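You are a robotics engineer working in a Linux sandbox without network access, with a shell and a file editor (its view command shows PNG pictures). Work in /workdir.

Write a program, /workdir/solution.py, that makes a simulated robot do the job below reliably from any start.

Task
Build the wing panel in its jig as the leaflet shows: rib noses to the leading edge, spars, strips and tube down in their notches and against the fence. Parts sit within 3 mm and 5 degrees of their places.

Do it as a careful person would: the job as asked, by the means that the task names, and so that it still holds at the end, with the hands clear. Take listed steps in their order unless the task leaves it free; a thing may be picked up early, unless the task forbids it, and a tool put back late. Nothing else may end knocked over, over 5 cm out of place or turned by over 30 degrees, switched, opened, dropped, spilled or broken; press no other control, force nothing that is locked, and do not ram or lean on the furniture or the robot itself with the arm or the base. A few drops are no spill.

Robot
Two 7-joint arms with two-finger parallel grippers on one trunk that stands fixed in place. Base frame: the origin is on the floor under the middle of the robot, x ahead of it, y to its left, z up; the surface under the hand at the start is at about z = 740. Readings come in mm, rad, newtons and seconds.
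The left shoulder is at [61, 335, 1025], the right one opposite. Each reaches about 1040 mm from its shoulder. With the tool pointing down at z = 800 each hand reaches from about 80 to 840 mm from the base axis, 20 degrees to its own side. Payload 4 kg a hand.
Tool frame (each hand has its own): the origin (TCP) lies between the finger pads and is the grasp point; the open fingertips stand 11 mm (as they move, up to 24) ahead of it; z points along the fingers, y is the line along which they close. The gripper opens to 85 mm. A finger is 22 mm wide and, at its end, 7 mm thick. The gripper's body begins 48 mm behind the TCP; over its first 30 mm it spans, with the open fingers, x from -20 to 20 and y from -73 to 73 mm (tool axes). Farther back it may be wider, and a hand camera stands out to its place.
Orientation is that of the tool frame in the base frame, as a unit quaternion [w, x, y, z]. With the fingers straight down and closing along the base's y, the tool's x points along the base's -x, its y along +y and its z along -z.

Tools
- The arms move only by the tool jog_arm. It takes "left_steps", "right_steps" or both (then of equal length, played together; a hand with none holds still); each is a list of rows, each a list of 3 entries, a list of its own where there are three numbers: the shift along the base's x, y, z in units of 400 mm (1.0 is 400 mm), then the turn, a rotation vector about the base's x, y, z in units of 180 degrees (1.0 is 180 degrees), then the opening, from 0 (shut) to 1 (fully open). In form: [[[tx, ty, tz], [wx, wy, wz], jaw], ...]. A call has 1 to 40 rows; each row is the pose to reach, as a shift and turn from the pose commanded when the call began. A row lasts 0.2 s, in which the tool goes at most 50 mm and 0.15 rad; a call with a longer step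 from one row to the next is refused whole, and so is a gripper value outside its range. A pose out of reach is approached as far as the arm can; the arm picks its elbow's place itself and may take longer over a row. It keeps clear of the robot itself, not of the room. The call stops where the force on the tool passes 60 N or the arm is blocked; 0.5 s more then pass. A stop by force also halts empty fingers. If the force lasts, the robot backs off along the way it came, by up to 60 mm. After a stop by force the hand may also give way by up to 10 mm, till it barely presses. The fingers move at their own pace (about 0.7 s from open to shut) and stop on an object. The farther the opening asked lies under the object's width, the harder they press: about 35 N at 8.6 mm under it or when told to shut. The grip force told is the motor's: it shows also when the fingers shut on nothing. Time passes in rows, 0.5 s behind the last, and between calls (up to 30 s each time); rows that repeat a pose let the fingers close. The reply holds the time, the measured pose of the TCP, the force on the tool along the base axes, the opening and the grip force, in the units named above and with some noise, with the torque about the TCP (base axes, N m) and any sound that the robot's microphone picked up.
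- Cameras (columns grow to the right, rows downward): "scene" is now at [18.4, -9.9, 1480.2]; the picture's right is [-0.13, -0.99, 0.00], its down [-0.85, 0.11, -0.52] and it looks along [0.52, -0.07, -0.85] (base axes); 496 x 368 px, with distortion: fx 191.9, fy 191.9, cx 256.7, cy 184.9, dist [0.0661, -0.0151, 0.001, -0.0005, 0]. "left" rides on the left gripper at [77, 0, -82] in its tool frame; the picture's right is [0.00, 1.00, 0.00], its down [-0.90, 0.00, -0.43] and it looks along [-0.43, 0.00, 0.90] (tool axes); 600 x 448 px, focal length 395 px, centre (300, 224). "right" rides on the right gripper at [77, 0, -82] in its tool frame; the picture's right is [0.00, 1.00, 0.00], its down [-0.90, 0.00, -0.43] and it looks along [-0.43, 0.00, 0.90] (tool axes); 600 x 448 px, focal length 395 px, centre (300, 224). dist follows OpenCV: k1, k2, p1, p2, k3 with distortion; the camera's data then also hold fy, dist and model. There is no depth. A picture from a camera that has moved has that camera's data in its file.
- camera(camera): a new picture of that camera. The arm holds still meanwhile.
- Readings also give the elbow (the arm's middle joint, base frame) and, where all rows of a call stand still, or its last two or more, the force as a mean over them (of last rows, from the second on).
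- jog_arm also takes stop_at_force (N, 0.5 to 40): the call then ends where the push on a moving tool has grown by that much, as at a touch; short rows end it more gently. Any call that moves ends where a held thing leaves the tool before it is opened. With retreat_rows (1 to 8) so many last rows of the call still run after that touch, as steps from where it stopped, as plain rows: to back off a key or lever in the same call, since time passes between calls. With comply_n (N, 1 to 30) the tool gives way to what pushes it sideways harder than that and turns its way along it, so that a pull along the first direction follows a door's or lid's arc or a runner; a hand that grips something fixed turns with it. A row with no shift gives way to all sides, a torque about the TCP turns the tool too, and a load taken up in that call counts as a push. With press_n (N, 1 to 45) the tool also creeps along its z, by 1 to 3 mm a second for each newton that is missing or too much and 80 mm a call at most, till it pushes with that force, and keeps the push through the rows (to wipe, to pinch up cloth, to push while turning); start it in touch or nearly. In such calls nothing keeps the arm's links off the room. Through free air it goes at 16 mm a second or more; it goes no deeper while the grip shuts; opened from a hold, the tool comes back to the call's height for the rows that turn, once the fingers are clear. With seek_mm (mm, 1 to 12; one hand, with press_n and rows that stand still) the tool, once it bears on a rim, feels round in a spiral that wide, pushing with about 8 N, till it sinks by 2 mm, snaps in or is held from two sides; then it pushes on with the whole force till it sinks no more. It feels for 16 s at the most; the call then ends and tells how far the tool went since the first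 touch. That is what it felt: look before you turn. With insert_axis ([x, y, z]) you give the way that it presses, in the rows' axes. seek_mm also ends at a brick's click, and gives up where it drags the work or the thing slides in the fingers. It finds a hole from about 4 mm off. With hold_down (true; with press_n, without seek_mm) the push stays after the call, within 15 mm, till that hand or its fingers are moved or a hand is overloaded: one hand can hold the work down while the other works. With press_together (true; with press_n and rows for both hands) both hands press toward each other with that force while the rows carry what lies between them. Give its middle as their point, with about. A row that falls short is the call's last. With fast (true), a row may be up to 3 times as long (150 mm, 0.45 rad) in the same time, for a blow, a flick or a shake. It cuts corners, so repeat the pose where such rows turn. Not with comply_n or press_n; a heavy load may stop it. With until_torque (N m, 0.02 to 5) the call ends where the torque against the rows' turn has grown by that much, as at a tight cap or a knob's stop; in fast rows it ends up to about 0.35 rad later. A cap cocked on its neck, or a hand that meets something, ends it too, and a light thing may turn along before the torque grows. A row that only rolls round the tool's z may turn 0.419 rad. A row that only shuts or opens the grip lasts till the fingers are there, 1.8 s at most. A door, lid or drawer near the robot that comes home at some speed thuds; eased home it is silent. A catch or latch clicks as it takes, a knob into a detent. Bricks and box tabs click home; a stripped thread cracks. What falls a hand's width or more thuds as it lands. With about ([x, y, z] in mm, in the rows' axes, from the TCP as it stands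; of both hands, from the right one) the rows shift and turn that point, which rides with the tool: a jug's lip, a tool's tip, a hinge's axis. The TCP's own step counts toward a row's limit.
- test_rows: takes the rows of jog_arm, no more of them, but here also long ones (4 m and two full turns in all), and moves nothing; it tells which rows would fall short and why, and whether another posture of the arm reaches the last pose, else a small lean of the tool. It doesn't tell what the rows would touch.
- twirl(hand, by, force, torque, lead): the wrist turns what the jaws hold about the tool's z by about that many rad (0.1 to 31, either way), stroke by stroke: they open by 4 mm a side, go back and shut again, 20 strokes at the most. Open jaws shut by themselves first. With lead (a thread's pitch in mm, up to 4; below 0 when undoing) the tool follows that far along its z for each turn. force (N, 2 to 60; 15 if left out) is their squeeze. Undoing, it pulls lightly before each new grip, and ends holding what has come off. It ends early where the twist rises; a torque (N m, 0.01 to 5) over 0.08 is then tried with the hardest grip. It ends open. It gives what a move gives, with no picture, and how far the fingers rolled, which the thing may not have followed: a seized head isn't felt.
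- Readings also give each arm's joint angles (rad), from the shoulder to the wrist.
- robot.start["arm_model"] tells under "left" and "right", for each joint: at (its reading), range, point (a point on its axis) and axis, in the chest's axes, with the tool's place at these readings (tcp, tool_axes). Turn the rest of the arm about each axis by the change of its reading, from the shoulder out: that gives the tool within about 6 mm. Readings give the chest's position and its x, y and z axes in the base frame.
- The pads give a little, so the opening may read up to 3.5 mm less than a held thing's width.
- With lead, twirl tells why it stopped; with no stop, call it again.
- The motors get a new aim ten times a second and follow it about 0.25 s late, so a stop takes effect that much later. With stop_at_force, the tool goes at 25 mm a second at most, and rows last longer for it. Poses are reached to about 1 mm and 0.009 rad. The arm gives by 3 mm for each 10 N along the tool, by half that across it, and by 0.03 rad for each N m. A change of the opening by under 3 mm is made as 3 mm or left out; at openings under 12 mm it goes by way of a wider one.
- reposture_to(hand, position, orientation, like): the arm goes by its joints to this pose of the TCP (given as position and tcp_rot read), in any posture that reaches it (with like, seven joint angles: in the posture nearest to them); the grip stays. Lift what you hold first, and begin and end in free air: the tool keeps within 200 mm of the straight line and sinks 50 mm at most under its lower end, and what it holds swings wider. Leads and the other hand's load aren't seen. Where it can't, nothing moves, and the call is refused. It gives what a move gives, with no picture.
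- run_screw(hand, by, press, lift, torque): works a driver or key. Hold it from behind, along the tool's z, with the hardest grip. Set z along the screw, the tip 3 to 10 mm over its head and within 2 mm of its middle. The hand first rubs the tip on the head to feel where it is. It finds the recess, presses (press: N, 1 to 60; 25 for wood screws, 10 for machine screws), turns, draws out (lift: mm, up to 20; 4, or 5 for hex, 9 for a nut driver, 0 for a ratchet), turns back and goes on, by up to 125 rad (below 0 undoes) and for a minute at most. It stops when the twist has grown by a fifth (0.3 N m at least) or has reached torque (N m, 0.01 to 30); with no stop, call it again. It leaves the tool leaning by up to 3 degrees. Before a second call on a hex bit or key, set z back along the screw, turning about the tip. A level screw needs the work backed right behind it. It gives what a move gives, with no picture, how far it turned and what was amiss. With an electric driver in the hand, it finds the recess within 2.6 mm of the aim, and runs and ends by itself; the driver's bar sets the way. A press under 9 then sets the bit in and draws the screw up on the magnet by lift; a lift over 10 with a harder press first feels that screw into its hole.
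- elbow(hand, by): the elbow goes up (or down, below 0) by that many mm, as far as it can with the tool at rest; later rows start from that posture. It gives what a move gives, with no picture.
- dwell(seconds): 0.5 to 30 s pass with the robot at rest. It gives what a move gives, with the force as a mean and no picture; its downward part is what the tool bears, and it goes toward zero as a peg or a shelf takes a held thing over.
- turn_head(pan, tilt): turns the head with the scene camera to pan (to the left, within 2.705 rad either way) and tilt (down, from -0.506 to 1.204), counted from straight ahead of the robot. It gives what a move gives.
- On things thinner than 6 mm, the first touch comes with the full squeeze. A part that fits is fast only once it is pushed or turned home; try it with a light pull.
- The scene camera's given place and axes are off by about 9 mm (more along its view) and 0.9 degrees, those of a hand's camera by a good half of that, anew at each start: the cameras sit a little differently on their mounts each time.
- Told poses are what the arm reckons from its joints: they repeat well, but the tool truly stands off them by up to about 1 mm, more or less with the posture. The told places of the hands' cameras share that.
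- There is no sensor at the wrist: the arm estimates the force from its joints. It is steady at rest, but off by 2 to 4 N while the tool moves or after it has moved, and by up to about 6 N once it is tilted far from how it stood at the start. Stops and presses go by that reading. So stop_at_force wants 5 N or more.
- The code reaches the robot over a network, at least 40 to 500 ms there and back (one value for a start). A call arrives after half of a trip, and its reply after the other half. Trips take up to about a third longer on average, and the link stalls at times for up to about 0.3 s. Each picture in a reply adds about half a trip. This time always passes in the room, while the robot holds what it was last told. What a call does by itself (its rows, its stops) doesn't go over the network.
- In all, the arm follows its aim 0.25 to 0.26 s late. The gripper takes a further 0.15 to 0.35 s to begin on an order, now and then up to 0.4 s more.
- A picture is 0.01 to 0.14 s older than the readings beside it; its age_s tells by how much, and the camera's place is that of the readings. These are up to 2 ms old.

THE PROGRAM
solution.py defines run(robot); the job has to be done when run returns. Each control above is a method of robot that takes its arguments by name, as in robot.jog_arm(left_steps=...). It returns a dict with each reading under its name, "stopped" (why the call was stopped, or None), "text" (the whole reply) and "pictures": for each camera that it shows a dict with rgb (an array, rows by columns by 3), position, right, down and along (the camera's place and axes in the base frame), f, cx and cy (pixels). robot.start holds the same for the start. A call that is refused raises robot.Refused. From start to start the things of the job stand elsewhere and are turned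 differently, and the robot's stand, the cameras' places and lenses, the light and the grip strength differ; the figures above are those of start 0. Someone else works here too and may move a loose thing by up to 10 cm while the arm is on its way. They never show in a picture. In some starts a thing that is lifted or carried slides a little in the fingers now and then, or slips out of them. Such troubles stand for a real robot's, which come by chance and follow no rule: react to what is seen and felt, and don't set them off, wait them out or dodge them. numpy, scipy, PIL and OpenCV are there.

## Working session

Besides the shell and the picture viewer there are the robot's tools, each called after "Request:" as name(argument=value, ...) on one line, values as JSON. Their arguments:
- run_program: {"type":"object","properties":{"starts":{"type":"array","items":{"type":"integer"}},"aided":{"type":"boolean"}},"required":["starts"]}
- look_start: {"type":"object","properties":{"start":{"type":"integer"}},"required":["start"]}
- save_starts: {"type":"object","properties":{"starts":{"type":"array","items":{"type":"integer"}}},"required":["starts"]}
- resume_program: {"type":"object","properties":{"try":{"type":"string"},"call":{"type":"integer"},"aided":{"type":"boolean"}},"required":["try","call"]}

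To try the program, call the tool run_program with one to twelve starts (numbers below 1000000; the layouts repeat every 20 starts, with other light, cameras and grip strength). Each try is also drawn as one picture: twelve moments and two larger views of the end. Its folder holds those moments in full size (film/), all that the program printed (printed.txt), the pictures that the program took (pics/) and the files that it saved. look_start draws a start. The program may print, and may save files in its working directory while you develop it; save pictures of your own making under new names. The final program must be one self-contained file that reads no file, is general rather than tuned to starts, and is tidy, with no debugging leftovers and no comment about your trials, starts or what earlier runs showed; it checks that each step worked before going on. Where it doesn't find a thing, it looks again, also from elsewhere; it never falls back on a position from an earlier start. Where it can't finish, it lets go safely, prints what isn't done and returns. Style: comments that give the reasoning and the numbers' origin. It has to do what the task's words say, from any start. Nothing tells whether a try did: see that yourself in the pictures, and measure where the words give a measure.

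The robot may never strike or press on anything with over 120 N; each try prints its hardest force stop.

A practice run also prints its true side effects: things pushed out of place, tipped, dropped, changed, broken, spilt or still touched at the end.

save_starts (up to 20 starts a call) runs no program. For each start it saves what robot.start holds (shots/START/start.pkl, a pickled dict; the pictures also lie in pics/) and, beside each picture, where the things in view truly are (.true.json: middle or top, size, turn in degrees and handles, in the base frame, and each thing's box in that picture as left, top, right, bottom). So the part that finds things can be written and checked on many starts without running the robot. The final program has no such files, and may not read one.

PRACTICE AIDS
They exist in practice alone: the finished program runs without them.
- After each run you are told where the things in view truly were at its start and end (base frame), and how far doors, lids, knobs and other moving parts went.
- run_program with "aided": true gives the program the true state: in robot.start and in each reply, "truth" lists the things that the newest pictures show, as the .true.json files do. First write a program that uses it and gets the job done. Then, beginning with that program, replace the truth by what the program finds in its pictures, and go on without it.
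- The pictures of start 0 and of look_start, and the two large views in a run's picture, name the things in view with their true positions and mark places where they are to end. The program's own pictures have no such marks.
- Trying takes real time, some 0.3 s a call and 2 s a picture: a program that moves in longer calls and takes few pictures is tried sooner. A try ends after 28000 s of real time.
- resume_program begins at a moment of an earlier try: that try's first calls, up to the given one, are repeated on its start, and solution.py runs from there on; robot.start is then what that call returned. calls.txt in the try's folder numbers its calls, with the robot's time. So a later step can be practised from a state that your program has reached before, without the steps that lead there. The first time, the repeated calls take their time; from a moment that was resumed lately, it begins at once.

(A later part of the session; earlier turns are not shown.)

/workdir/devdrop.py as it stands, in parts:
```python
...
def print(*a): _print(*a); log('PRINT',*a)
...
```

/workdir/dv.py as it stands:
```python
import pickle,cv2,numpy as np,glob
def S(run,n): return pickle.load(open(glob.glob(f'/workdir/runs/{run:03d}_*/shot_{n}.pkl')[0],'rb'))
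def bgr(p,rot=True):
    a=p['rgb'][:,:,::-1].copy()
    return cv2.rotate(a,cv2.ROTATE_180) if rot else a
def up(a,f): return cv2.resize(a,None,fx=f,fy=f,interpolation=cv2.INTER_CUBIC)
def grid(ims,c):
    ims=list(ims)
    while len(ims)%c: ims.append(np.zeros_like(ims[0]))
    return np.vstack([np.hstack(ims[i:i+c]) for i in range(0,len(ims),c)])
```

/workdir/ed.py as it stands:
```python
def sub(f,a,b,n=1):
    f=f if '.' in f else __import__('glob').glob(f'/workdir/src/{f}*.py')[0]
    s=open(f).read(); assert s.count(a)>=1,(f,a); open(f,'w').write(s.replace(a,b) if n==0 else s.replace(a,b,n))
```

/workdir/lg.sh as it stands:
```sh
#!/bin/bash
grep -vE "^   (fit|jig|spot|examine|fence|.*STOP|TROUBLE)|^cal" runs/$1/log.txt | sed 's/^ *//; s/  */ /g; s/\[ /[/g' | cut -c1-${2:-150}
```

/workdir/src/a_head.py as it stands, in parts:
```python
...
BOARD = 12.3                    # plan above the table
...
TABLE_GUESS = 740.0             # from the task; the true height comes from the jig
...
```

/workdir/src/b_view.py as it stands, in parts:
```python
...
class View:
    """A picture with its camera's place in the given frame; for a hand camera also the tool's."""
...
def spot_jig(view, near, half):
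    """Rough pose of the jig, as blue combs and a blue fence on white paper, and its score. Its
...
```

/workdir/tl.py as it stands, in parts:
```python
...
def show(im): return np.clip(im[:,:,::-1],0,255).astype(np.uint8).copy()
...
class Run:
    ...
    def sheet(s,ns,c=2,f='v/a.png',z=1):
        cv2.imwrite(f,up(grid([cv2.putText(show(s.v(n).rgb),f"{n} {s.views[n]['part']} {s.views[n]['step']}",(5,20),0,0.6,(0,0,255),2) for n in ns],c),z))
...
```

```bash
cd /workdir && ls runs/ | tail -30; ls runs/023_start61 runs/023_start61/pics; cat tl.py; cat runs/023_start61/log.txt
```

```text
018_start27
018_start28
018_start29
018_start30
018_start31
018_start32
019_start40
020_start40
021_start41
021_start42
022_start43
022_start44
022_start45
022_start46
022_start53
022_start54
022_start55
022_start56
022_start57
022_start58
022_start59
022_start60
023_start61
023_start62
023_start63
023_start64
023_start65
023_start67
023_start68
023_start69
runs/023_start61:
calls.txt
data.pkl
film
film.png
log.txt
pics
printed.txt
solution.py

runs/023_start61/pics:
000_left.json
000_left.png
000_right.json
000_right.png
000_scene.json
000_scene.png
005_scene.json
005_scene.png
007_scene.json
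007_scene.png
009_scene.json
009_scene.png
011_scene.json
011_scene.png
import pickle,time,glob
exec(''.join(open(f).read() for f in sorted(glob.glob('/workdir/src/[a-y]_*.py'))))
np.set_printoptions(precision=2,suppress=True,linewidth=170)
from dv import up,grid
def show(im): return np.clip(im[:,:,::-1],0,255).astype(np.uint8).copy()
KIND={'plywood rib':'ply','balsa rib':'balsa','trailing edge':'trailing','leading edge':'leading','carbon strip':'strip','spruce spar':'spar','brass joiner tube':'tube','wing tip':'tip'}
PARTS={p.name:p for p in leaflet()}
def things(T): return T['things'] if isinstance(T,dict) else T
def tpose(t): return level(*t['centre'][:2],t['foot_top_z'][0],t['yaw']+90)
def draw(v,solid,pose,z=1,im=None,col=(0,0,255),others=()):
    im=up(show(v.rgb),z) if im is None else im
    p,t=solid.edges(v,pose,others)
    for q in v.pixels(pose(p)): cv2.circle(im,tuple(np.rint(((q+0.5)*z-0.5)*16).astype(int).tolist()),10,col,-1,cv2.LINE_AA,4)
    return im
class Run:
    def __init__(s,name):
        s.name=name; d=pickle.load(open(f'/workdir/runs/{name}/data.pkl','rb')); s.views=d['views']; s.fits=d['fits']; s.calls=d.get('calls'); s.c={}
    def v(s,n):
        if n not in s.c:
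            r=s.views[n]; p=dict(r['pic']); p['rgb']=cv2.imdecode(p['rgb'],1)
            if len(s.c)>30: s.c.clear()
            s.c[n]=View(p,Pose(*r['jig']),Pose(*r['tool']),r['width'],r['mount'],r['gains'])
        return s.c[n]
    def truth(s,n,kind):
        r=s.views[n]; return [Pose(*r['jig']).inv@tpose(t) for t in r['truth'] or [] if KIND.get(t['name'])==kind]
    def sheet(s,ns,c=2,f='v/a.png',z=1):
        cv2.imwrite(f,up(grid([cv2.putText(show(s.v(n).rgb),f"{n} {s.views[n]['part']} {s.views[n]['step']}",(5,20),0,0.6,(0,0,255),2) for n in ns],c),z))
def others(f): return [(Pose(p,R),Solid(o,h,Pose(fp,fR),50)) for p,R,o,h,fp,fR in f['others']]
def runs(pat): return [Run(f.split('/')[-2]) for f in sorted(glob.glob(f'/workdir/runs/{pat}/data.pkl'))]
   TROUBLE 9 find_jig the jig is not to be seen
   TROUBLE 9 prepare the jig is not to be seen
PRINT Stopped: the jig is not to be seen. Not done: lower spar, rib 1, rib 2, rib 3, rib 4, rib 5, rib 6, rib 7, rib 8, rib 9, leading edge, trailing edge, joiner tube, wing tip, top spar, front strip, rear strip.
end 24.8
```

```bash
cd /workdir && cat > t60.py <<'E'
from tl import *
import json
def load(f):
    p=json.load(open(f[:-4]+'.json')); p['rgb']=cv2.imread(f)[:,:,::-1].copy(); return p
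ims=[]
for f in sorted(glob.glob('runs/023_start61/pics/*scene.png')):
    p=load(f); 
    if 'f' not in p: print(p.keys())
    j,s=spot_jig(View(p),(550,0,TABLE_GUESS+BOARD),(350,550)); print(f,j.p,j.yaw,s); ims.append(show(p['rgb']))
cv2.imwrite('v/a.png',grid(ims[:4],2))
for f in sorted(glob.glob('runs/02[23]*/pics/005_scene.png')+glob.glob('runs/018*/pics/005_scene.png')):
    p=load(f); j,s=spot_jig(View(p),(550,0,TABLE_GUESS+BOARD),(350,550)); print(f,j.p,j.yaw,round(s,2))
E
python t60.py
```

```text
runs/023_start61/pics/000_scene.png [506.  -24.  752.3] 0.0 0.5756099820137024
runs/023_start61/pics/005_scene.png [506.  -24.  752.3] 0.0 0.5587018132209778
runs/023_start61/pics/007_scene.png [502.  -28.  752.3] 0.0 0.5698582530021667
runs/023_start61/pics/009_scene.png [498.  -32.  752.3] 0.0 0.5788069367408752
runs/023_start61/pics/011_scene.png [510.  -24.  752.3] 0.0 0.5665721893310547
runs/022_start43/pics/005_scene.png [ 566.  -116.   752.3] 0.0 1.15
runs/022_start44/pics/005_scene.png [454.   52.  752.3] 0.0 1.13
runs/022_start45/pics/005_scene.png [482.  104.  752.3] 0.0 1.12
runs/022_start46/pics/005_scene.png [ 654.  -100.   752.3] 0.0 1.09
runs/022_start53/pics/005_scene.png [590.   36.  752.3] 0.0 1.09
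runs/022_start54/pics/005_scene.png [ 498.  -100.   752.3] 0.0 0.97
runs/022_start55/pics/005_scene.png [642.  -12.  752.3] 0.0 1.1
runs/022_start56/pics/005_scene.png [622.    0.  752.3] 0.0 0.85
runs/022_start57/pics/005_scene.png [562.   52.  752.3] -1.5000000000000002 1.08
runs/022_start58/pics/005_scene.png [658.   48.  752.3] 0.0 1.02
runs/022_start59/pics/005_scene.png [674.  -72.  752.3] 0.0 1.13
runs/022_start60/pics/005_scene.png [498.   -8.  752.3] 0.0 1.07
runs/023_start61/pics/005_scene.png [506.  -24.  752.3] 0.0 0.56
runs/023_start62/pics/005_scene.png [594.   96.  752.3] 0.0 0.98
runs/023_start63/pics/005_scene.png [558.  -96.  752.3] -1.5000000000000002 1.07
runs/023_start64/pics/005_scene.png [450.   44.  752.3] 0.0 1.1
runs/023_start65/pics/005_scene.png [494.  100.  752.3] -1.5000000000000002 1.07
runs/023_start67/pics/005_scene.png [638.   32.  752.3] 0.0 1.05
runs/023_start68/pics/005_scene.png [506.  -12.  752.3] 0.0 1.0
runs/023_start69/pics/005_scene.png [ 594.  -104.   752.3] -1.5000000000000002 0.99
```

View /workdir/v/a.png

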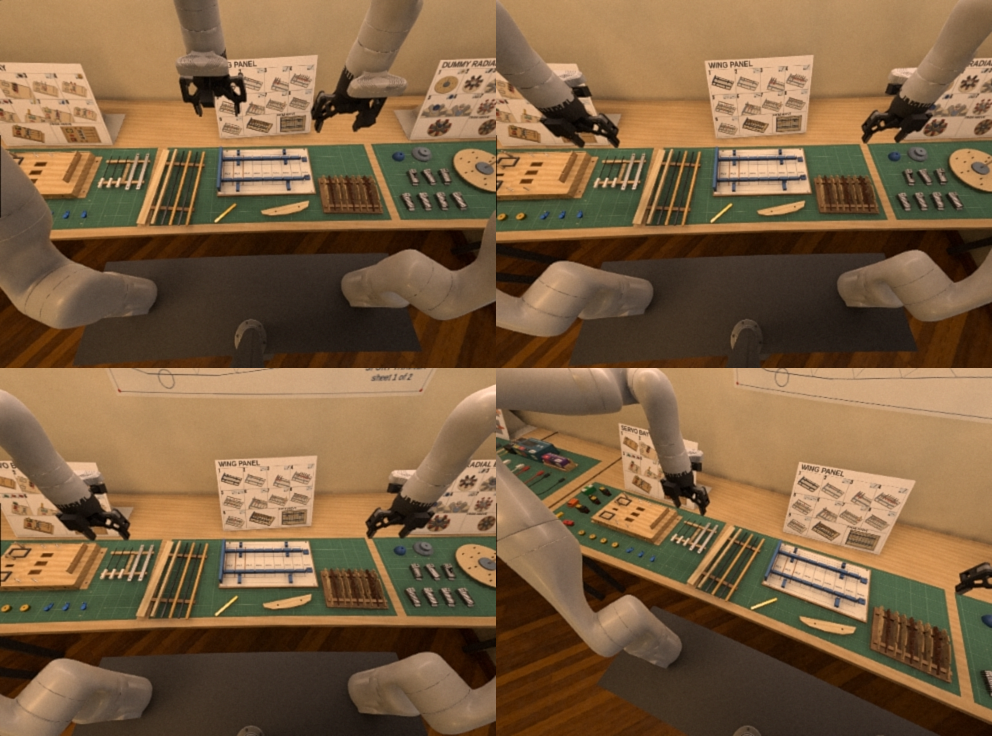

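```bash
cd /workdir && python - <<'E'
from ed import sub
sub('b_','''    blueness = (image[..., 2] - image[..., 0]) / (image[..., 2] + image[..., 0] + 10)
    blue = np.clip(blueness / 0.15, 0, 1)
    grey = image.min(2)
    white = np.clip(2.5 * grey / np.percentile(grey[mask], 98) - 1.2, 0, 1)
''','''    # The paper is the brightest thing about, and tells the colour of the light.
    grey = image.min(2)
    image /= image[mask & (grey >= np.percentile(grey[mask], 98))].mean(0)
    blueness = (image[..., 2] - image[..., 0]) / (image[..., 2] + image[..., 0] + 0.05)
    blue = np.clip(blueness / 0.25, 0, 1)
    white = np.clip(2.5 * image.min(2) - 1.2, 0, 1)
''')
E
cat > t60.py <<'E'
from tl import *
import json
def load(f):
    p=json.load(open(f[:-4]+'.json')); p['rgb']=cv2.imread(f)[:,:,::-1].copy(); return p
S=[]
for f in sorted(glob.glob('runs/023_start61/pics/*scene.png')+glob.glob('runs/02[23]*/pics/005_scene.png')+glob.glob('shots/*/pics/*scene.png')+glob.glob('shots/*/*scene.png')):
    p=load(f); j,s=spot_jig(View(p),(550,0,TABLE_GUESS+BOARD),(350,550)); 
    j2,s2=spot_jig(View(p),(550,j.p[1]+650,TABLE_GUESS+BOARD),(350,300)); j3,s3=spot_jig(View(p),(550,j.p[1]-650,TABLE_GUESS+BOARD),(350,300))
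    S.append((round(s,2),round(max(s2,s3),2),int(j.p[0]),int(j.p[1]),round(j.yaw)))
print(S)
E
python t60.py; ./lg.sh 023_start62 260 | sed -n '/trailing edge/,$p' | head -70
```

```text
[(1.11, 0.24, 566, -116, 0), (1.05, 0.24, 450, 52, 0), (1.06, 0.24, 482, 104, 0), (1.07, 0.33, 654, -100, 0), (1.05, 0.28, 590, 40, 0), (0.94, 0.24, 498, -100, 0), (1.05, 0.31, 642, -12, 0), (0.9, 0.29, 622, 0, 0), (1.06, 0.28, 562, 52, 0), (0.96, 0.28, 658, 48, 0), (1.06, 0.23, 674, -72, 0), (1.03, 0.28, 498, -8, 0), (0.94, 0.19, 510, -28, 0), (0.93, 0.19, 510, -28, 0), (0.93, 0.19, 510, -28, 0), (0.97, 0.2, 506, -32, 0), (0.96, 0.28, 502, -36, 0), (0.94, 0.19, 514, -28, 0), (0.91, 0.21, 594, 96, 0), (1.05, 0.26, 558, -96, -2), (1.06, 0.23, 450, 44, 0), (1.04, 0.23, 494, 100, 0), (0.97, 0.23, 638, 32, 0), (1.06, 0.29, 506, -12, 0), (0.94, 0.23, 594, -108, -2), (1.09, 0.28, 514, 0, 0), (1.06, 0.22, 502, -44, 0), (1.09, 0.27, 658, -60, 0), (1.06, 0.26, 486, -16, 0), (1.09, 0.2, 502, -60, 0), (1.05, 0.24, 586, 92, 0), (1.03, 0.23, 562, -100, 0), (1.02, 0.23, 438, 40, 0), (1.12, 0.22, 518, 92, 0), (1.04, 0.27, 642, -116, -2), (0.95, 0.26, 666, 52, -2), (0.99, 0.24, 506, -4, 0), (1.03, 0.21, 606, -104, 0), (1.05, 0.28, 610, -16, 0), (0.93, 0.24, 646, -60, 0), (0.89, 0.27, 594, 12, 0), (1.09, 0.26, 502, 32, 0), (1.06, 0.28, 622, 40, 0), (1.01, 0.23, 474, -104, 0), (0.9, 0.28, 634, -8, 0), (0.96, 0.28, 654, -4, 0), (1.02, 0.28, 562, 44, 0), (1.02, 0.28, 654, 60, 0), (0.94, 0.22, 638, -56, 0), (1.07, 0.28, 510, 32, 0), (1.09, 0.27, 614, 56, 0), (1.1, 0.22, 490, -112, 0), (0.99, 0.29, 682, 8, 0), (1.0, 0.27, 650, 0, 0), (1.09, 0.27, 574, 56, 0), (0.99, 0.26, 658, 64, 0), (1.01, 0.27, 662, -72, 0), (1.04, 0.22, 618, 84, 0), (1.04, 0.21, 554, -96, -2), (1.04, 0.24, 454, 32, 0), (1.03, 0.22, 506,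 96, 0), (1.01, 0.25, 650, -100, 2), (0.99, 0.29, 650, 48, 0), (1.06, 0.24, 494, 0, 0), (0.93, 0.2, 602, -92, 0)]
749s call 397 trailing edge
grip left side 0 [178. -0. 0.] [0. 20. 5.]
clasp 410 24.8 [0.1 -0.1 0. ] [0.8, -0.1, -0.5]
PRINT trailing edge: it slipped out of the fingers
strays 84 9 [(0.79, [-125, -1, 8, 18, -22, -7], 'T[0.5 1.9 -2.8] y-3 t6'), (0.67, [-118, -29, 11, 18, -20, -8], 'T[1.1 31.2 -1.9] y-3 t6')]
refine 87 0.81 [-125, -1, 9, 18, -20, -7] T[0. 2. -3.8] y-3 t6
FIND 437 [-125, -2, 10, 17, -17, -6] T[-0.2 3.1 -4.5] y-2 t6
grip left side 0 [105. -6. -17.] [0. 20. 5.]
clasp 443 26.4 [-0.3 0. 0.4] [1.6, -1.9, -0.5]
lower 463 8.03 [-0.32 -0.35 8.03 -0.12 0.32 -0.06] [1.0, -0.2, 1.0] 26.4 T[0.4 1. -3.1] y-0 t21
lower 483 9.58 [-0.32 -0.89 9.58 -0.32 -0.4 -0.13] [0.1, 0.3, 0.3] 26.4 T[0.2 0.5 -4.6] y0 t21
lower 503 8.78 [-1.12 -0.36 8.78 -0.04 -0.08 0.01] [-0.8, -0.4, 1.0] 26.4 T[0.8 1. -4.4] y-0 t21
PRINT trailing edge: it does not go into its place
strays 98 6 [(0.79, [-125, -2, 7, 18, -23, -6], 'T[1.2 0.5 -1.9] y-3 t6'), (0.7, [-118, -25, 12, 17, -18, -7], 'T[0.1 24.9 -4. ] y-2 t6')]
refine 101 0.81 [-122, -2, 8, -160, 37, 7] T[0.6 -1.2 -1.3] y175 t6
FIND 533 [-123, -1, 7, -160, 34, 7] T[0.3 -0.8 -1.2] y175 t6
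grip left side 0 [108. -1. -25.] [0. 20. 6.]
clasp 539 26.4 [-0.2 -0.2 -0.1] [1.4, -2.5, -0.2]
lower 555 5.24 [-0.5 0.08 5.24 -0.15 -0.08 -0.1 ] [1.1, -0.4, -0.1] 26.0 T[3.1 0.6 0.8] y-180 t28
lower 572 7.68 [-0.42 -0.77 7.68 -0.02 -0.08 0.03] [1.0, 0.1, 0.2] 26.0 T[-0.2 0.4 -1.6] y180 t28
lower 590 5.22 [0.14 -0.14 5.22 0.17 0. 0.03] [0.3, -0.6, 0.6] 26.0 T[3.2 0.8 0.8] y180 t28
PRINT trailing edge: it does not go into its place
strays 112 8 [(0.71, [-131, 6, 14, 81, -25, -10], 'T[0.5 -0.1 -3.1] y-4 t10'), (0.64, [-112, 2, 18, 81, -24, -11], 'T[0.5 19.1 -3.5] y-4 t10')]
refine 115 0.71 [-128, 6, 15, 81, -23, -10] T[0.3 3.2 -3.5] y-4 t10
FIND 618 [-131, 6, 15, 81, -20, -11] T[0.6 0.2 -3.2] y-4 t10
grip left side 0 [167. -10. -21.] [0. 20. 5.]
clasp 624 26.4 [-0.1 0.4 0.2] [0.8, -0.4, -0.6]
lower 639 10.81 [-1.23 -0.47 11.3 0.06 -0. -0.02] [-0.1, 0.5, -0.7] 26.0 T[-0.9 1.1 -5.5] y-0 t29
lower 654 10.81 [-1.33 -0.45 11.94 -0.23 -0.08 0.1 ] [-1.1, -0.5, -0.5] 26.0 T[-0.8 1.1 -6.1] y-0 t30
lower 669 10.74 [-1.03 -0.75 11.47 -0.09 -0. 0.09] [0.3, -0.3, 0.4] 26.0 T[-1.1 1.4 -5.6] y-0 t30
PRINT trailing edge: it does not go into its place
strays 126 10 [(0.78, [-118, -15, 17, 54, -19, -9], 'T[0.3 0.5 -3. ] y-4 t9'), (0.69, [-96, -33, 21, 53, -19, -9], 'T[0.2 29.4 -3.4] y-3 t9')]
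refine 129 0.76 [-118, -15, 18, 54, -22, -10] T[-0.4 1.3 -3.9] y-4 t9
FIND 697 [-118, -15, 18, 53, -18, -10] T[-0.4 0.6 -4.3] y-4 t9
grip left side 0 [140. -9. -19.] [0. 20. 5.]
clasp 703 26.4 [0.1 0.2 -0.2] [2.2, -1.4, 0.5]
lower 721 7.2 [-0.2 -0.19 7.2 0.08 -0.08 -0.06] [-0.2, 0.6, 1.2] 26.4 T[1. 0.8 -3.6] y0 t17
lower 738 7.73 [-0.21 -0.27 7.73 0. -0.08 0.1 ] [-1.1, 1.3, 0.7] 26.4 T[0.1 0.9 -4.3] y-0 t17
lower 757 7.1 [-0.36 -0.54 7.1 0.29 -0.08 0.14] [-0.3, -0.2, -0.7] 26.4 T[0.2 1.2 -3.2] y-0 t17
PRINT trailing edge: it does not go into its place
PRINT Stopped: the trailing edge could not be put in. Not done: trailing edge, joiner tube, wing tip, top spar, front strip, rear strip.
end 1424.3
```

```bash
cd /workdir && cat lg.sh; echo; grep -n "" runs/023_start68/log.txt | sed -n '/rib 2/,$p' | cut -c1-230 | head -70
```

```text
#!/bin/bash
grep -vE "^   (fit|jig|spot|examine|fence|.*STOP|TROUBLE)|^cal" runs/$1/log.txt | sed 's/^ *//; s/  */ /g; s/\[ /[/g' | cut -c1-${2:-150}

33:297s call 119 rib 2
34:   spot 26 ply [(0.48, -8, -454, 11), (0.43, -24, -388, 11), (0.04, 74, -438, 15)]
35:   examine 27 1.51 [1.51, 0.77, 0.7, 0.65, 0.53, 0.65] [ 7.91  0.01  0.    0.    0.   -0.22] T[-0.9  0.5 -0.7] y0 t0
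36:   grip right side 0 [-169.   -0.    0.] [13.  0. 23.]
37:   fit last_look [28] [-0.17 -0.16  0.    0.    0.    0.05] [0.72 0.75] T[-0.7  0.7 -0.7] y0 t0
38:    clasp 131 2.7 [-0.2  0.  -0.1] [0.9, 0.5, 1.0]
39:    STOP 133 pick the held thing left the tool; the comman
40:   TROUBLE 133 pick it slipped out of the fingers
41:PRINT rib 2: it slipped out of the fingers
42:   strays 29 7 [(0.48, [-16, -391, 11, 10, 2, -68], 'T[-0.3  2.6  1.3] y-0 t79'), (0.29, [-14, -386, 29, 8, 16, -73], 'T[ 0.4 18.2 -7.8] y2 t79')]
43:   refine 32 0.57 [-16, -390, 11, 11, 0, -69] T[-0.7  2.4  0.4] y-1 t79
44:   refine 36 0.29 [-17, -389, 24, 9, 12, -75] T[ 1.6 13.1 -4.2] y1 t79
45:   refine 40 0.25 [-24, -360, -3, 11, 6, -6] T[ -0.2 -18.4   1.3] y-1 t79
46:   spot 44 ply [(0.54, -8, -454, 11), (0.14, -18, -384, 11), (0.11, -28, -376, 15)]
47:   examine 45 1.57 [1.57, 0.72, 0.77, 0.71, 0.45, 0.67] [ 4.65 -1.45  0.    0.    0.   -0.18] T[-0.9  0.6 -0.7] y0 t0
48:   FIND 188 [-3, -455, 3, 11, 0, 0] T[-0.9  0.6 -0.7] y0 t0
49:   grip right side 0 [-169.   -0.    0.] [13.  0. 23.]
50:   fit last_look [46] [-0.22  0.38  0.    0.    0.   -0.01] [0.78 0.77] T[-0.6  0.2 -0.7] y0 t0
51:    clasp 194 3.0 [-0.3  0.1  0.2] [0.7, 0.1, 1.7]
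52:   jig 47 [ 0.55  0.28 -0.1   0.01 -0.01 -0.02] 0.62
53:   jig 48 [-0.09 -0.08  0.34 -0.01 -0.03 -0.02] 0.91
54:   fit measure [47] [ 0.74  0.    0.11  0.   -0.    0.  ] [0.53 0.67] T[ 0.6 -0.6  1. ] y-0 t0
55:   fit measure [48] [-0.49 -0.23  0.    0.   -0.    0.11] [0.76 0.8 ] T[-0.6  0.6  0.1] y0 t0
56:   lower 208 -0.91 [ 0.51  0.01 -0.91 -0.34 -0.02  0.1 ] [0.7, -0.7, 4.3] 2.7 T[-1.3  0.9 -0.8] y0 t0
57:   jig 49 [-0.23 -0.21 -0.26 -0.03 -0.    0.  ] 1.0
58:   fit seated [49] [0.14 0.   0.2  0.   0.04 0.  ] [0.5  0.55] T[-1.   0.9 -1.6] y0 t0
59:   fit seated [49] [0.14 0.   0.19 0.   0.05 0.  ] [0.51 0.55] T[-1.   0.9 -1.6] y0 t0
60:525s call 215 rib 3
61:   spot 50 ply [(0.11, -30, -376, 15), (0.09, -20, -386, 11), (0.0, 4, -186, -3)]
62:   spot 51 ply [(0.2, -20, -382, 11), (0.12, -22, -374, 15), (0.0, -42, -190, -1)]
63:   examine 52 0.6 [0.6, 0.74, 0.29, 0.32, 0.39, 0.6] [ 2.68  9.94  0.    0.    0.   -0.21] T[-0.8 -4.3 -2.7] y-1 t79
64:   spot 53 ply [(0.13, -22, -394, 11), (0.08, -30, -376, 13), (0.02, -24, -386, 9)]
65:   spot 54 ply [(0.11, -26, -386, 12), (0.06, -26, -376, 15), (0.03, 52, -386, 164)]
66:   spot 55 ply [(0.09, -26, -374, 14), (0.04, -16, -384, 10), (0.0, -214, -180, 153)]
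67:   strays 56 7 [(0.47, [-17, -391, 10, 11, 0, -65], 'T[0.4 2.6 1.8] y-1 t79'), (0.29, [-17, -388, 30, 8, 15, -71], 'T[ 4.  18.3 -7.6] y2 t79')]
68:   refine 59 0.56 [-16, -390, 11, 11, 0, -67] T[-0.7  2.3  0.7] y-1 t79
69:   FIND 254 [-16, -390, 12, 11, 0, -78] T[-0.6  0.8  0.6] y-1 t79
70:   grip right side -90 [-169.   -0.  -12.] [-0. -4. 14.]
71:   fit last_look [63] [ 0.61  0.    0.26  0.   -0.02  0.  ] [0.61 0.71] T[-1.2  0.8  0.4] y-1 t79
72:    STOP 259 clasp the force on the tool changed by as much
73:BLOCKED    clasp 260 36.5 [ -0.1   0.3 -32.1] [1.5, 0.6, -0.8]
74:   grip right side -90 [-169.   -0.  -12.] [19. -4. 14.]
75:   fit last_look [64] [-0.32  0.   -0.14  0.    0.04 -0.  ] [0.64 0.63] T[-0.9  0.8  0.5] y-1 t79
76:    STOP 266 clasp the force on the tool changed by as much
77:BLOCKED    clasp 267 36.5 [ -0.3   0.2 -31.7] [0.3, 0.8, -1.0]
78:   grip right side -90 [-169.   -0.  -12.] [-19.  -4.  13.]
79:   fit last_look [65] [-0.21  0.   -0.07  0.   -0.04 -0.  ] [0.67 0.59] T[-0.6  0.8  0.5] y-1 t79
80:    STOP 273 clasp the force on the tool changed by as much
81:BLOCKED    clasp 274 33.4 [  0.3   0.6 -31.7] [-0.4, 0.1, -1.0]
82:   grip right side -90 [-169.   -0.  -12.] [38. -4. 14.]
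83:   fit last_look [66] [ 0.13  0.    0.15 -0.    0.03  0.  ] [0.61 0.76] T[-0.8  0.8  0.4] y-1 t79
84:    STOP 280 clasp the force on the tool changed by as much
85:BLOCKED    clasp 281 36.5 [ -0.1   0.6 -31.5] [0.9, -0.7, -0.9]
86:   TROUBLE 281 pick the fingers meet something on the way to it
87:PRINT rib 3: the fingers meet something on the way to it
88:   strays 67 5 [(0.48, [-17, -391, 11, 11, 0, -67], 'T[0.2 2.9 0.9] y-1 t79'), (0.28, [2, -387, 13, -168, 2, 83], 'T[18.7  0.2  1.4] y178 t79')]
89:   refine 70 0.58 [-16, -390, 11, 11, 0, -67] T[-1.   2.6  0.6] y-1 t79
90:   refine 74 0.58 [-16, -390, 11, 11, 0, -71] T[-0.8  1.6  0.7] y-1 t79
91:   refine 78 0.24 [-26, -346, 5, 10, 13, 24] T[ -1.2 -25.    7. ] y-0 t79
92:   spot 82 ply [(0.19, -20, -386, 11), (0.12, -28, -376, 15), (0.0, -4, -182, 3)]
93:   spot 83 ply [(0.2, -18, -382, 11), (0.1, -30, -376, 15), (0.0, 24, -190, 3)]
94:   spot 84 ply [(0.11, -24, -394, 11), (0.06, -30, -378, 15), (0.02, -18, -384, 13)]
95:   spot 85 ply [(0.11, -26, -386, 12), (0.07, -26, -376, 15), (0.05, 52, -384, 165)]
96:   spot 86 ply [(0.11, -26, -376, 15), (0.08, -16, -384, 10), (0.0, -62, -186, 26)]
97:   strays 87 2 [(0.24, [25, 3, -1, -88, 4, 17], 'T[-118.7  -15.8    7.4] y88 t0'), (0.23, [-32, -297, 32, -101, 34, 83], 'T[ 72.5  30.9 -38.5] y111 t79')]
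98:   FIND 354 [-16, -390, 12, 11, 0, -78] T[-0.  -0.1 -0.2] y-1 t79
99:   grip right side -90 [-169.   -0.  -12.] [-0. -4. 14.]
100:   fit last_look [90] [ 0.21  0.   -0.05  0.   -0.02 -0.  ] [0.63 0.68] T[-0.9  0.7  0.7] y-1 t79
101:    STOP 360 clasp the force on the tool changed by as much
102:BLOCKED    clasp 361 36.1 [ -0.2  -0.1 -32.7] [0.3, 0.5, -0.9]
```

```bash
cd /workdir && python - <<'E'
from tl import *
r=Run('023_start68'); r.sheet([59,61,62,63])
for c in r.calls:
    if 257<=c['n']<=260 or 264<=c['n']<=267: print(c['n'],c['call'],c['rep'].get('right_position'),c['rep'].get('right_contact_force'),c['rep'].get('stopped'))
print([ (t['name'],np.round(t['centre']),t['tilt'],t['yaw'],t.get('foot_top_z')) for t in r.views[59]['truth']])
E
```

```text
257 camera None None None
258 jog_arm [490.4, -391.8, 818.1] [0.0, 1.8, 0.6] None
259 jog_arm [489.0, -388.4, 804.9] [1.2, 0.5, 1.8] stopped in row 5 (right hand): the force on the tool changed by as much as was asked; the commanded pose now lies on the row's line, as far along as the tool got
260 jog_arm [490.0, -391.9, 818.2] [1.5, 0.6, -0.8] None
264 camera None None None
265 jog_arm [508.1, -388.1, 818.1] [0.8, 0.4, 0.4] None
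266 jog_arm [507.1, -385.7, 805.8] [0.5, -0.6, 0.4] stopped in row 5 (right hand): the force on the tool changed by as much as was asked; the commanded pose now lies on the row's line, as far along as the tool got
267 jog_arm [507.9, -388.4, 817.8] [0.3, 0.8, -1.0] None
[('plywood rib', array([506., 116., 775.]), 0, -90.0, [762.0, 789.0]), ('plywood rib', array([506., 155., 775.]), 0, -90.0, [762.0, 789.0]), ('plywood rib', array([ 487., -381.,  767.]), 79, -80.0, [763.0, 771.0]), ('balsa rib', array([ 472., -301.,  769.]), 0, -79.0, [756.0, 783.0]), ('balsa rib', array([ 481., -346.,  769.]), 0, -79.0, [756.0, 783.0]), ('balsa rib', array([ 485., -366.,  770.]), 13, -79.0, [756.0, 783.0]), ('balsa rib', array([ 494., -414.,  769.]), 0, -79.0, [756.0, 783.0]), ('balsa rib', array([ 498., -436.,  769.]), 0, -79.0, [756.0, 783.0]), ('balsa rib', array([ 507., -482.,  769.]), 0, -79.0, [756.0, 783.0]), ('trailing edge', array([460., 410., 756.]), 0, -3.0, [752.0, 761.0]), ('leading edge', array([458., 368., 759.]), 0, -3.0, [752.0, 766.0]), ('carbon strip', array([456., 336., 755.]), 0, -3.0, [752.0, 758.0]), ('spruce spar', array([454., 307., 756.]), 0, -3.0, [752.0, 760.0]), ('carbon strip', array([452., 278., 755.]), 0, -3.0, [752.0, 758.0]), ('spruce spar', array([533.,  -4., 766.]), 0, -90.0, [762.0, 770.0]), ('brass joiner tube', array([308., 148., 744.]), 0, 22.0, [740.0, 748.0])]
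```

View /workdir/v/a.png

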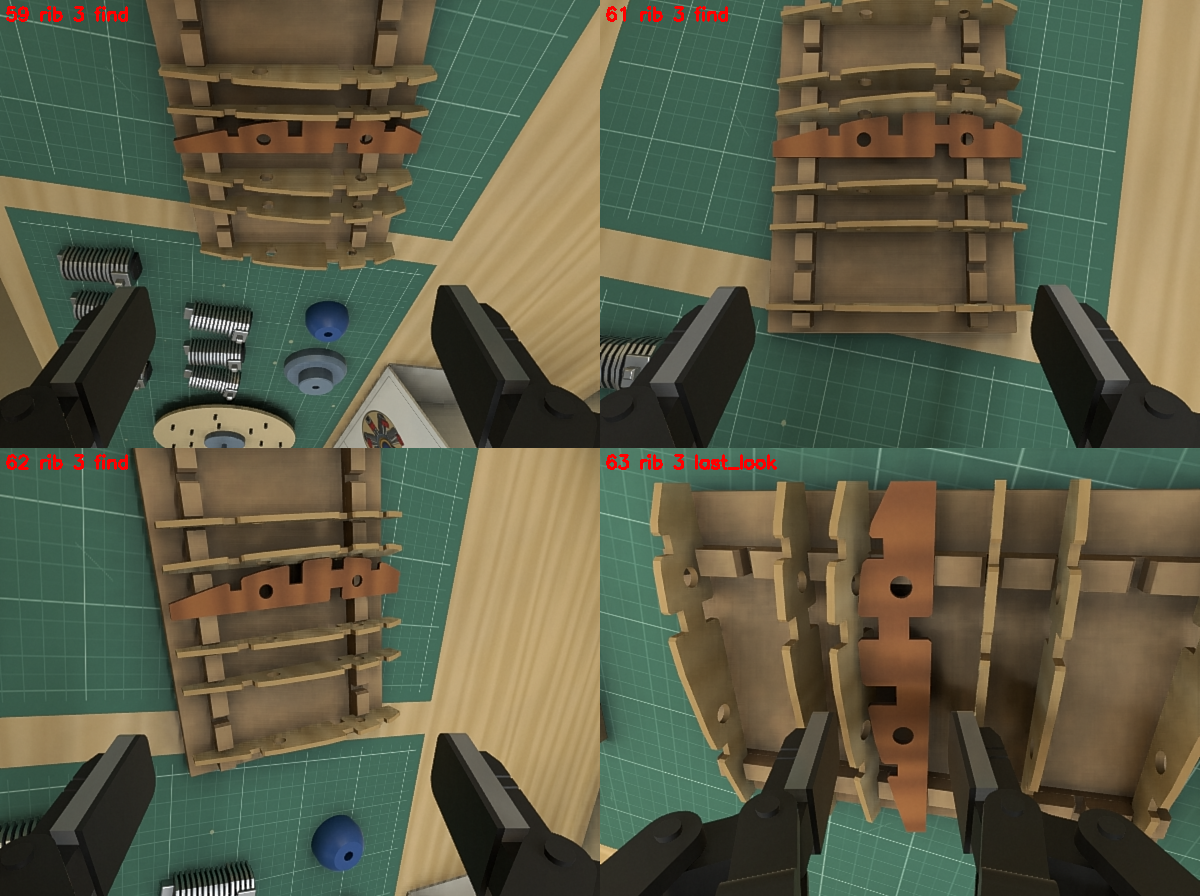

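```bash
cd /workdir && ./lg.sh 023_start64 200 | sed -n '/rib 1$/,/rib 4$/p' | cut -c1-170 | head -90
```

```text
282s call 114 rib 1
grip right side 0 [-166. -0. 0.] [13. 0. 26.]
clasp 126 2.7 [0.1 0.1 0.1] [-1.1, -1.0, -0.3]
TILT 14
DROP 3 4 16
PRINT rib 1: it slipped out of the fingers
strays 30 6 [(0.54, [-23, -212, -1, 43, -8, 76], 'T[0.4 -0.7 -0.3] y47 t82'), (0.26, [-3, -193, 6, -137, 16, -71], 'T[27.2 1.8 -0.4] y-133 t82')]
refine 33 0.57 [-22, -212, 0, 43, -8, 84] T[-0.3 -0.5 -0.5] y47 t82
FIND 154 [-22, -212, 0, 43, -8, 82] T[-0.2 -0.6 -0.7] y47 t82
grip left side 90 [-137. -8. 8.] [0. 4. 14.]
BLOCKED clasp 162 35.9 [-0.6 0.2 -31.3] [-1.2, 0.2, 0.6]
grip left side 90 [-137. -8. 8.] [19. 4. 14.]
PRINT rib 1: the fingers shut to 12.4 mm, not 27.5
strays 39 7 [(0.54, [-22, -213, 0, 43, -5, 76], 'T[-0.2 -2. -0.6] y47 t82'), (0.22, [-13, -195, 33, -130, 34, -98], 'T[35.2 12.4 5.3] y-140 t82')]
refine 42 0.56 [-22, -213, 0, 44, -9, 84] T[-0.4 -0.5 -0.6] y46 t82
FIND 202 [-11, -444, 3, 14, 0, 0] T[0.1 0.5 -0.8] y0 t0
grip right side 0 [-166. -0. 0.] [13. 0. 26.]
clasp 208 2.7 [0.1 -0. 0.2] [-0.8, -0.2, -0.8]
lower 219 0.16 [-0.11 -0.47 16.15 -0.23 0.11 0.02] [-0.6, -1.0, -0.1] 2.7 T[0. 0.4 -1.9] y0 t1
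568s call 226 rib 2
grip right side 0 [-166. -0. 0.] [13. 0. 23.]
clasp 238 2.7 [0. 0.1 0.1] [0.0, -0.1, 0.4]
lower 248 0.31 [0.11 -0.05 0.31 -0. -0.32 0.37] [-1.1, -2.7, 5.3] 3.1 T[-0.1 1.3 -1. ] y-0 t1
634s call 255 rib 3
strays 63 7 [(0.55, [-22, -214, -2, 44, -8, 61], 'T[0.6 -3.4 -1.6] y47 t82'), (0.26, [-3, -193, 9, -136, 15, -90], 'T[29.7 0.4 0. ] y-134 t82')]
refine 66 0.55 [-22, -213, -1, 44, -8, 72] T[-0.3 -2.1 -0.9] y46 t82
FIND 292 [-22, -213, 0, 44, -8, 81] T[-0.3 -0.5 -0.6] y47 t82
grip left side 90 [-136. -8. 9.] [0. 4. 14.]
PRINT rib 3: the fingers shut to 5.2 mm, not 27.4
strays 71 6 [(0.53, [-14, -221, -4, 49, -8, 3], 'T[1. 0.3 0.4] y1 t10'), (0.43, [-1, -206, -2, -131, 5, -2], 'T[19.5 0. 0.4] y-179 t10')]
refine 74 0.52 [-14, -221, -4, 50, -7, 6] T[0.2 0.9 0.1] y1 t10
refine 78 0.52 [-14, -221, -4, 49, -7, 6] T[0.1 1. 0.5] y1 t10
refine 82 0.52 [-14, -221, -4, 49, -7, 7] T[0.4 0.8 0.5] y1 t10
strays 92 4 [(0.26, [-17, -225, -4, 50, -8, 8], 'T[5.7 2.9 0.3] y-0 t10'), (0.24, [-7, -205, 4, -123, 15, 46], 'T[15.9 9.1 -7.4] y173 t10')]
refine 95 0.52 [-15, -221, -3, 49, -7, 8] T[1.5 1.6 0.2] y1 t10
FIND 392 [-14, -221, -4, 49, -7, 7] T[0.2 2.4 0.8] y0 t10
grip right side 0 [-131. -7. -7.] [13. 0. 23.]
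clasp 399 3.1 [0.4 -0. -0.3] [-1.2, -0.7, 1.2]
TILT 35
DROP 2 1 2
PRINT rib 3: it slipped out of the fingers
strays 100 11 [(0.57, [8, -225, -13, 16, 0, 74], 'T[-0.6 -2.1 -1.3] y-171 t90'), (0.3, [33, -218, -11, -165, 3, -89], 'T[26.3 0.4 -0.3] y11 t90')]
refine 103 0.57 [7, -225, -11, 16, 0, 92] T[-0.3 -0.7 -0.8] y-171 t90
FIND 427 [7, -225, -11, 16, 0, 90] T[-0.2 -0.7 -0.8] y-171 t90
grip left side 90 [-164. -0. 0.] [0. 4. 14.]
BLOCKED clasp 435 36.3 [-0. -0.1 -31.8] [0.3, -0.2, 1.2]
grip left side 90 [-164. -0. 0.] [19. 4. 14.]
BLOCKED clasp 443 36.3 [-0.2 0.1 -32. ] [0.5, -0.9, -0.8]
grip left side 90 [-164. -0. 0.] [-19. 4. 13.]
BLOCKED clasp 451 33.2 [0.6 0.2 -30.8] [0.3, -0.1, -0.4]
grip right side 90 [-164. -0. 0.] [0. 4. 14.]
BLOCKED clasp 460 36.3 [-0.3 0.1 -31.9] [0.1, -0.2, -1.0]
PRINT rib 3: the fingers meet something on the way to it
strays 111 6 [(0.58, [6, -225, -12, 16, -1, 73], 'T[0.6 -3.3 -1.3] y-171 t90'), (0.3, [33, -218, -10, -165, -1, -93], 'T[26.7 1.7 -0.5] y10 t90')]
refine 114 0.56 [7, -225, -11, 16, 0, 92] T[-0.1 -0.8 -0.7] y-171 t90
refine 118 0.57 [7, -225, -10, 16, 0, 96] T[0. -0.8 -0.8] y-170 t90
refine 122 0.29 [32, -218, -10, -164, 0, -93] T[26. 1.8 -1. ] y9 t90
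strays 131 6 [(0.27, [5, -227, -10, 14, 1, 94], 'T[2.1 -0.5 -3.2] y-169 t90'), (0.27, [9, -223, -7, 14, 0, -24], 'T[-3.1 -10.2 -23.3] y-169 t90')]
refine 134 0.6 [6, -225, -12, 16, 1, 75] T[0.3 -1.8 -1.8] y-171 t90
refine 138 0.18 [17, -222, -5, -164, 0, 19] T[11.1 9.2 -23. ] y9 t90
FIND 568 [7, -225, -11, 16, 0, 90] T[-0.6 -0.1 -2. ] y-171 t90
grip left side 90 [-164. -0. -0.] [-38. 4. 11.]
BLOCKED clasp 575 30.9 [0.2 -0.1 -31.7] [0.1, -0.7, 0.1]
grip right side 90 [-164. -0. -0.] [19. 4. 14.]
BLOCKED clasp 584 35.9 [0.4 0.1 -32.3] [0.6, -0.4, -0.8]
grip left side 90 [-164. -0. -0.] [-19. 4. 13.]
BLOCKED clasp 593 34.9 [-0.2 -0.1 -31.6] [0.4, -1.5, 0.5]
grip right side 90 [-164. -0. -0.] [-56. 4. 9.]
clasp 601 16.8 [0.6 -0.2 -2.7] [-0.8, -1.1, 9.5]
PLAN 603 [0. 0. 28.] [-54. -34. 24.] [-1. 0. -49.] {'right': 55.0, 'left': 55.0}
clasp 615 3.1 [-0.2 0.1 0.2] [1.6, 0.2, -0.8]
PLAN 619 [-35. -0. 26.] [-90. 40. 0.] [-90. -36. -0.] {'left': 55.0, 'right': 55.0}
REFUSED 619 hand_over reposture_to it found no way there; nothing moved
clasp 630 2.7 [0. -0.1 -0. ] [1.0, 0.0, 0.4]
lower 643 0.99 [-0.39 -0.01 0.99 -0.17 -0.05 -0.14] [-0.1, -1.5, 6.9] 2.7 T[0.6 0.6 -2.3] y0 t0
1613s call 650 rib 4
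```

```bash
cd /workdir && ./lg.sh 023_start67 220 | sed -n '/rib 9$/,$p' | head -40; echo; ./lg.sh 023_start65 200 | sed -n '/top spar$/,/front strip/p'
```

```text
773s call 406 rib 9
grip right side 0 [174. -0. 0.] [13. 0. 23.]
clasp 419 2.9 [-0. 0.2 -0.2] [2.7, 2.1, 0.6]
lower 430 0.62 [-0.12 0.44 0.62 -0. 0.01 0.12] [0.6, 0.6, 4.1] 2.9 T[0.4 -0.2 -2.1] y-0 t0
826s call 437 leading edge
FIND 447 [-31, 351, 0, 88, 0, 0] T[1. 1.4 -0.2] y0 t0
grip left side 0 [178. -14. 0.] [0. 20. 11.]
clasp 454 12.0 [-0.3 0.1 0.1] [-0.6, 0.3, 0.2]
lower 470 1.53 [0.48 0.12 1.53 0.13 -0.11 0.02] [-1.6, -0.5, 2.3] 12.0 T[-1.5 0.2 -1.4] y0 t0
901s call 477 trailing edge
grip left side 0 [178. -0. 0.] [0. 20. 5.]
clasp 490 24.8 [0.2 -0.2 0.2] [-1.3, 0.1, 1.5]
lower 506 2.69 [0.05 -0.73 2.69 -0.11 -0. -0.01] [-0.4, -0.5, 1.5] 24.8 T[-1.6 0.9 -1.8] y0 t0
974s call 513 joiner tube
grip left side 0 [102. -0. 0.] [0. -16. 10.]
clasp 528 8.0 [0.1 -0.2 0. ] [-0.4, 0.2, 1.6]
DROP 2 2 2
PRINT joiner tube: it slipped out of the fingers
strays 108 10 [(0.55, [-109, 22, 0, 180, -4, 1], 'T[87.7 -122.2 -16.4] y-168 t0'), (0.55, [-109, 2, 0, 180, -3, 2], 'T[89. -142.6 -13.4] y-168 t0')]
refine 111 0.59 [-109, 18, -7, 0, -3, -1] T[-88.8 126.4 1.7] y12 t0
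FIND 554 [-108, 20, -7, 0, -18, 0] T[-85.7 124.9 23.1] y12 t0
PRINT joiner tube: the fingers cannot get at it
strays 115 15 [(0.56, [-109, 15, -2, 180, -4, 1], 'T[88.1 -129.2 -14. ] y-168 t0'), (0.55, [-109, -6, -2, 0, 4, -2], 'T[-88.8 150.1 -12.3] y12 t0')]
refine 118 0.58 [-108, 12, -6, 180, 2, -1] T[89.4 -132.7 -4.4] y-168 t0
refine 122 0.59 [-108, 12, -6, 0, -4, 0] T[-88.9 132.5 0.6] y12 t0
refine 126 0.58 [-108, 7, -6, -180, 7, 1] T[88.6 -137.2 7.1] y-168 t0
strays 139 15 [(0.46, [-109, 33, -8, 0, 3, -2], 'T[-86.4 111.1 -5.7] y12 t0'), (0.46, [-105, -26, -2, 128, 87, -52], 'T[17.1 -170.3 85.6] y-116 t0')]
refine 142 0.62 [-108, 9, -6, 0, -12, 0] T[-86.8 136. 10.9] y12 t0
refine 146 0.6 [-108, 24, -7, -180, 10, 0] T[86.7 -120.7 7.9] y-168 t0
refine 150 0.58 [-108, -2, -6, 0, -12, 0] T[-85.8 146.9 11.7] y12 t0
FIND 672 [-107, -7, -7, 0, -19, 0] T[-84.4 151.5 22.1] y12 t0
PRINT joiner tube: the fingers cannot get at it
strays 154 15 [(0.54, [-109, -24, -1, 180, -3, 2], 'T[88.1 -169. -10.8] y-168 t0'), (0.54, [-105, 20, 4, -170, 87, 11], 'T[15.5 -124.4 88.2] y-178 t0')]
refine 157 0.59 [-108, 31, -6, 0, -5, -1] T[-88.6 114.2 2.2] y12 t0
refine 161 0.59 [-108, 32, -6, 0, -7, -1] T[-88.5 112.4 7.4] y12 t0
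refine 165 0.58 [-113, 16, -2, -25, 87, -26] T[-0.3 129.1 -88.7] y37 t0
strays 178 13 [(0.47, [-113, -32, 2, -126, -88, -53], 'T[-14.8 -176.5 -86.6] y138 t0'), (0.46, [-105, 7, 3, -120, 84, 60], 'T[4. -138.5 86. ] y132 t0')]
refine 181 0.6 [-105, 17, -1, -1, -66, 1] T[-44.4 127.8 75.1] y13 t0
refine 185 0.61 [-105, -2, -1, -179, 64, 1] T[45.4 -147.3 74.1] y-169 t0
refine 189 0.56 [-113, 34, -3, 3, 76, 2] T[-13.5 110.9 -85.7] y9 t0

1391s call 626 top spar
grip left side 0 [-165. -0. 0.] [0. 20. 6.]
clasp 639 8.0 [-0.2 0.2 -0.2] [-0.8, 1.6, 1.6]
TILT 14
DROP 2 1 2
PRINT top spar: it slipped out of the fingers
strays 123 5 [(0.59, [5, 290, 1, 104, 3, 2], 'T[0. 1.7 -2. ] y-0 t0'), (0.57, [-15, 285, 1, 104, -2, 1], 'T[0. -19. -1.3] y-0 t0')]
refine 126 0.7 [4, 287, 3, -77, -85, 2] T[0.2 0. -0.5] y-179 t0
refine 130 0.7 [3, 291, -2, 104, -4, 0] T[-0.3 -0. 0.9] y-1 t0
refine 134 0.69 [4, 286, 2, -85, -88, 10] T[1. 0.9 -0.5] y-171 t0
strays 148 4 [(0.32, [1, 290, 0, -67, -38, -6], 'T[2. -0.9 -1.9] y171 t0'), (0.32, [23, 294, 1, 104, 38, 0], 'T[-0.4 22.9 -1.6] y0 t0')]
REFUSED 729 find reposture_to it found no way there; nothing moved
REFUSED 730 find reposture_to it found no way there; nothing moved
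REFUSED 739 find reposture_to it found no way there; nothing moved
REFUSED 740 find reposture_to it found no way there; nothing moved
refine 151 0.56 [6, 294, 2, 104, -24, 3] T[-1.8 6.3 -2.7] y0 t0
REFUSED 743 find reposture_to it found no way there; nothing moved
REFUSED 753 find reposture_to it found no way there; nothing moved
REFUSED 754 find reposture_to it found no way there; nothing moved
PRINT top spar: the right arm did not get there: stopped in row 19 (right hand): the arm was blocked (hand on the other arm); the commanded pose is now the measured one
strays 158 6 [(0.62, [2, 285, 3, -11, -88, -65], 'T[0.5 3. 0.1] y114 t0'), (0.35, [-129, 257, 13, 104, -3, 10], 'T[-0.5 -135.9 10.3] y-0 t0')]
refine 161 0.7 [5, 287, 2, -77, -85, 1] T[0.7 -0.3 -0.5] y-180 t0
refine 165 0.44 [-76, 266, 11, -23, -83, -53] T[0.6 83.5 -0.6] y127 t0
FIND 789 [-83, 264, 8, -33, -86, -42] T[-0.9 90.3 -0.7] y137 t0
grip left side 0 [14. -3. 3.] [0. 20. 6.]
clasp 795 8.0 [-0.1 -0.1 -0.4] [1.4, -0.2, 0.6]
lower 811 1.05 [-0.08 0.63 1.05 0.26 -0.09 0.03] [1.0, 1.6, 3.4] 8.0 T[0.6 -1.3 -21.3] y-0 t0
UNSEATED
strays 173 5 [(0.55, [26, 98, 34, -167, -75, -14], 'T[4.8 1.9 -0.4] y-14 t3'), (0.5, [25, 90, 49, -1, -21, 2], 'T[-0.8 5.3 -14.7] y-179 t3')]
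refine 176 0.59 [26, 97, 35, -180, -5, -3] T[-1.2 0.9 0.6] y-0 t3
FIND 840 [27, 96, 36, 180, -1, -3] T[-0.9 0.2 -0.6] y-0 t3
grip left side 0 [-90. -3. -1.] [0. 20. 6.]
clasp 846 8.0 [-1. 0.3 -4.7] [-1.1, 0.2, 8.6]
lower 866 -1.19 [-0.13 -1.13 -1.19 -0.23 -0.16 0.09] [0.6, 1.7, 1.0] 8.0 T[0.8 0.5 0.2] y-0 t0
2012s call 873 front strip
```

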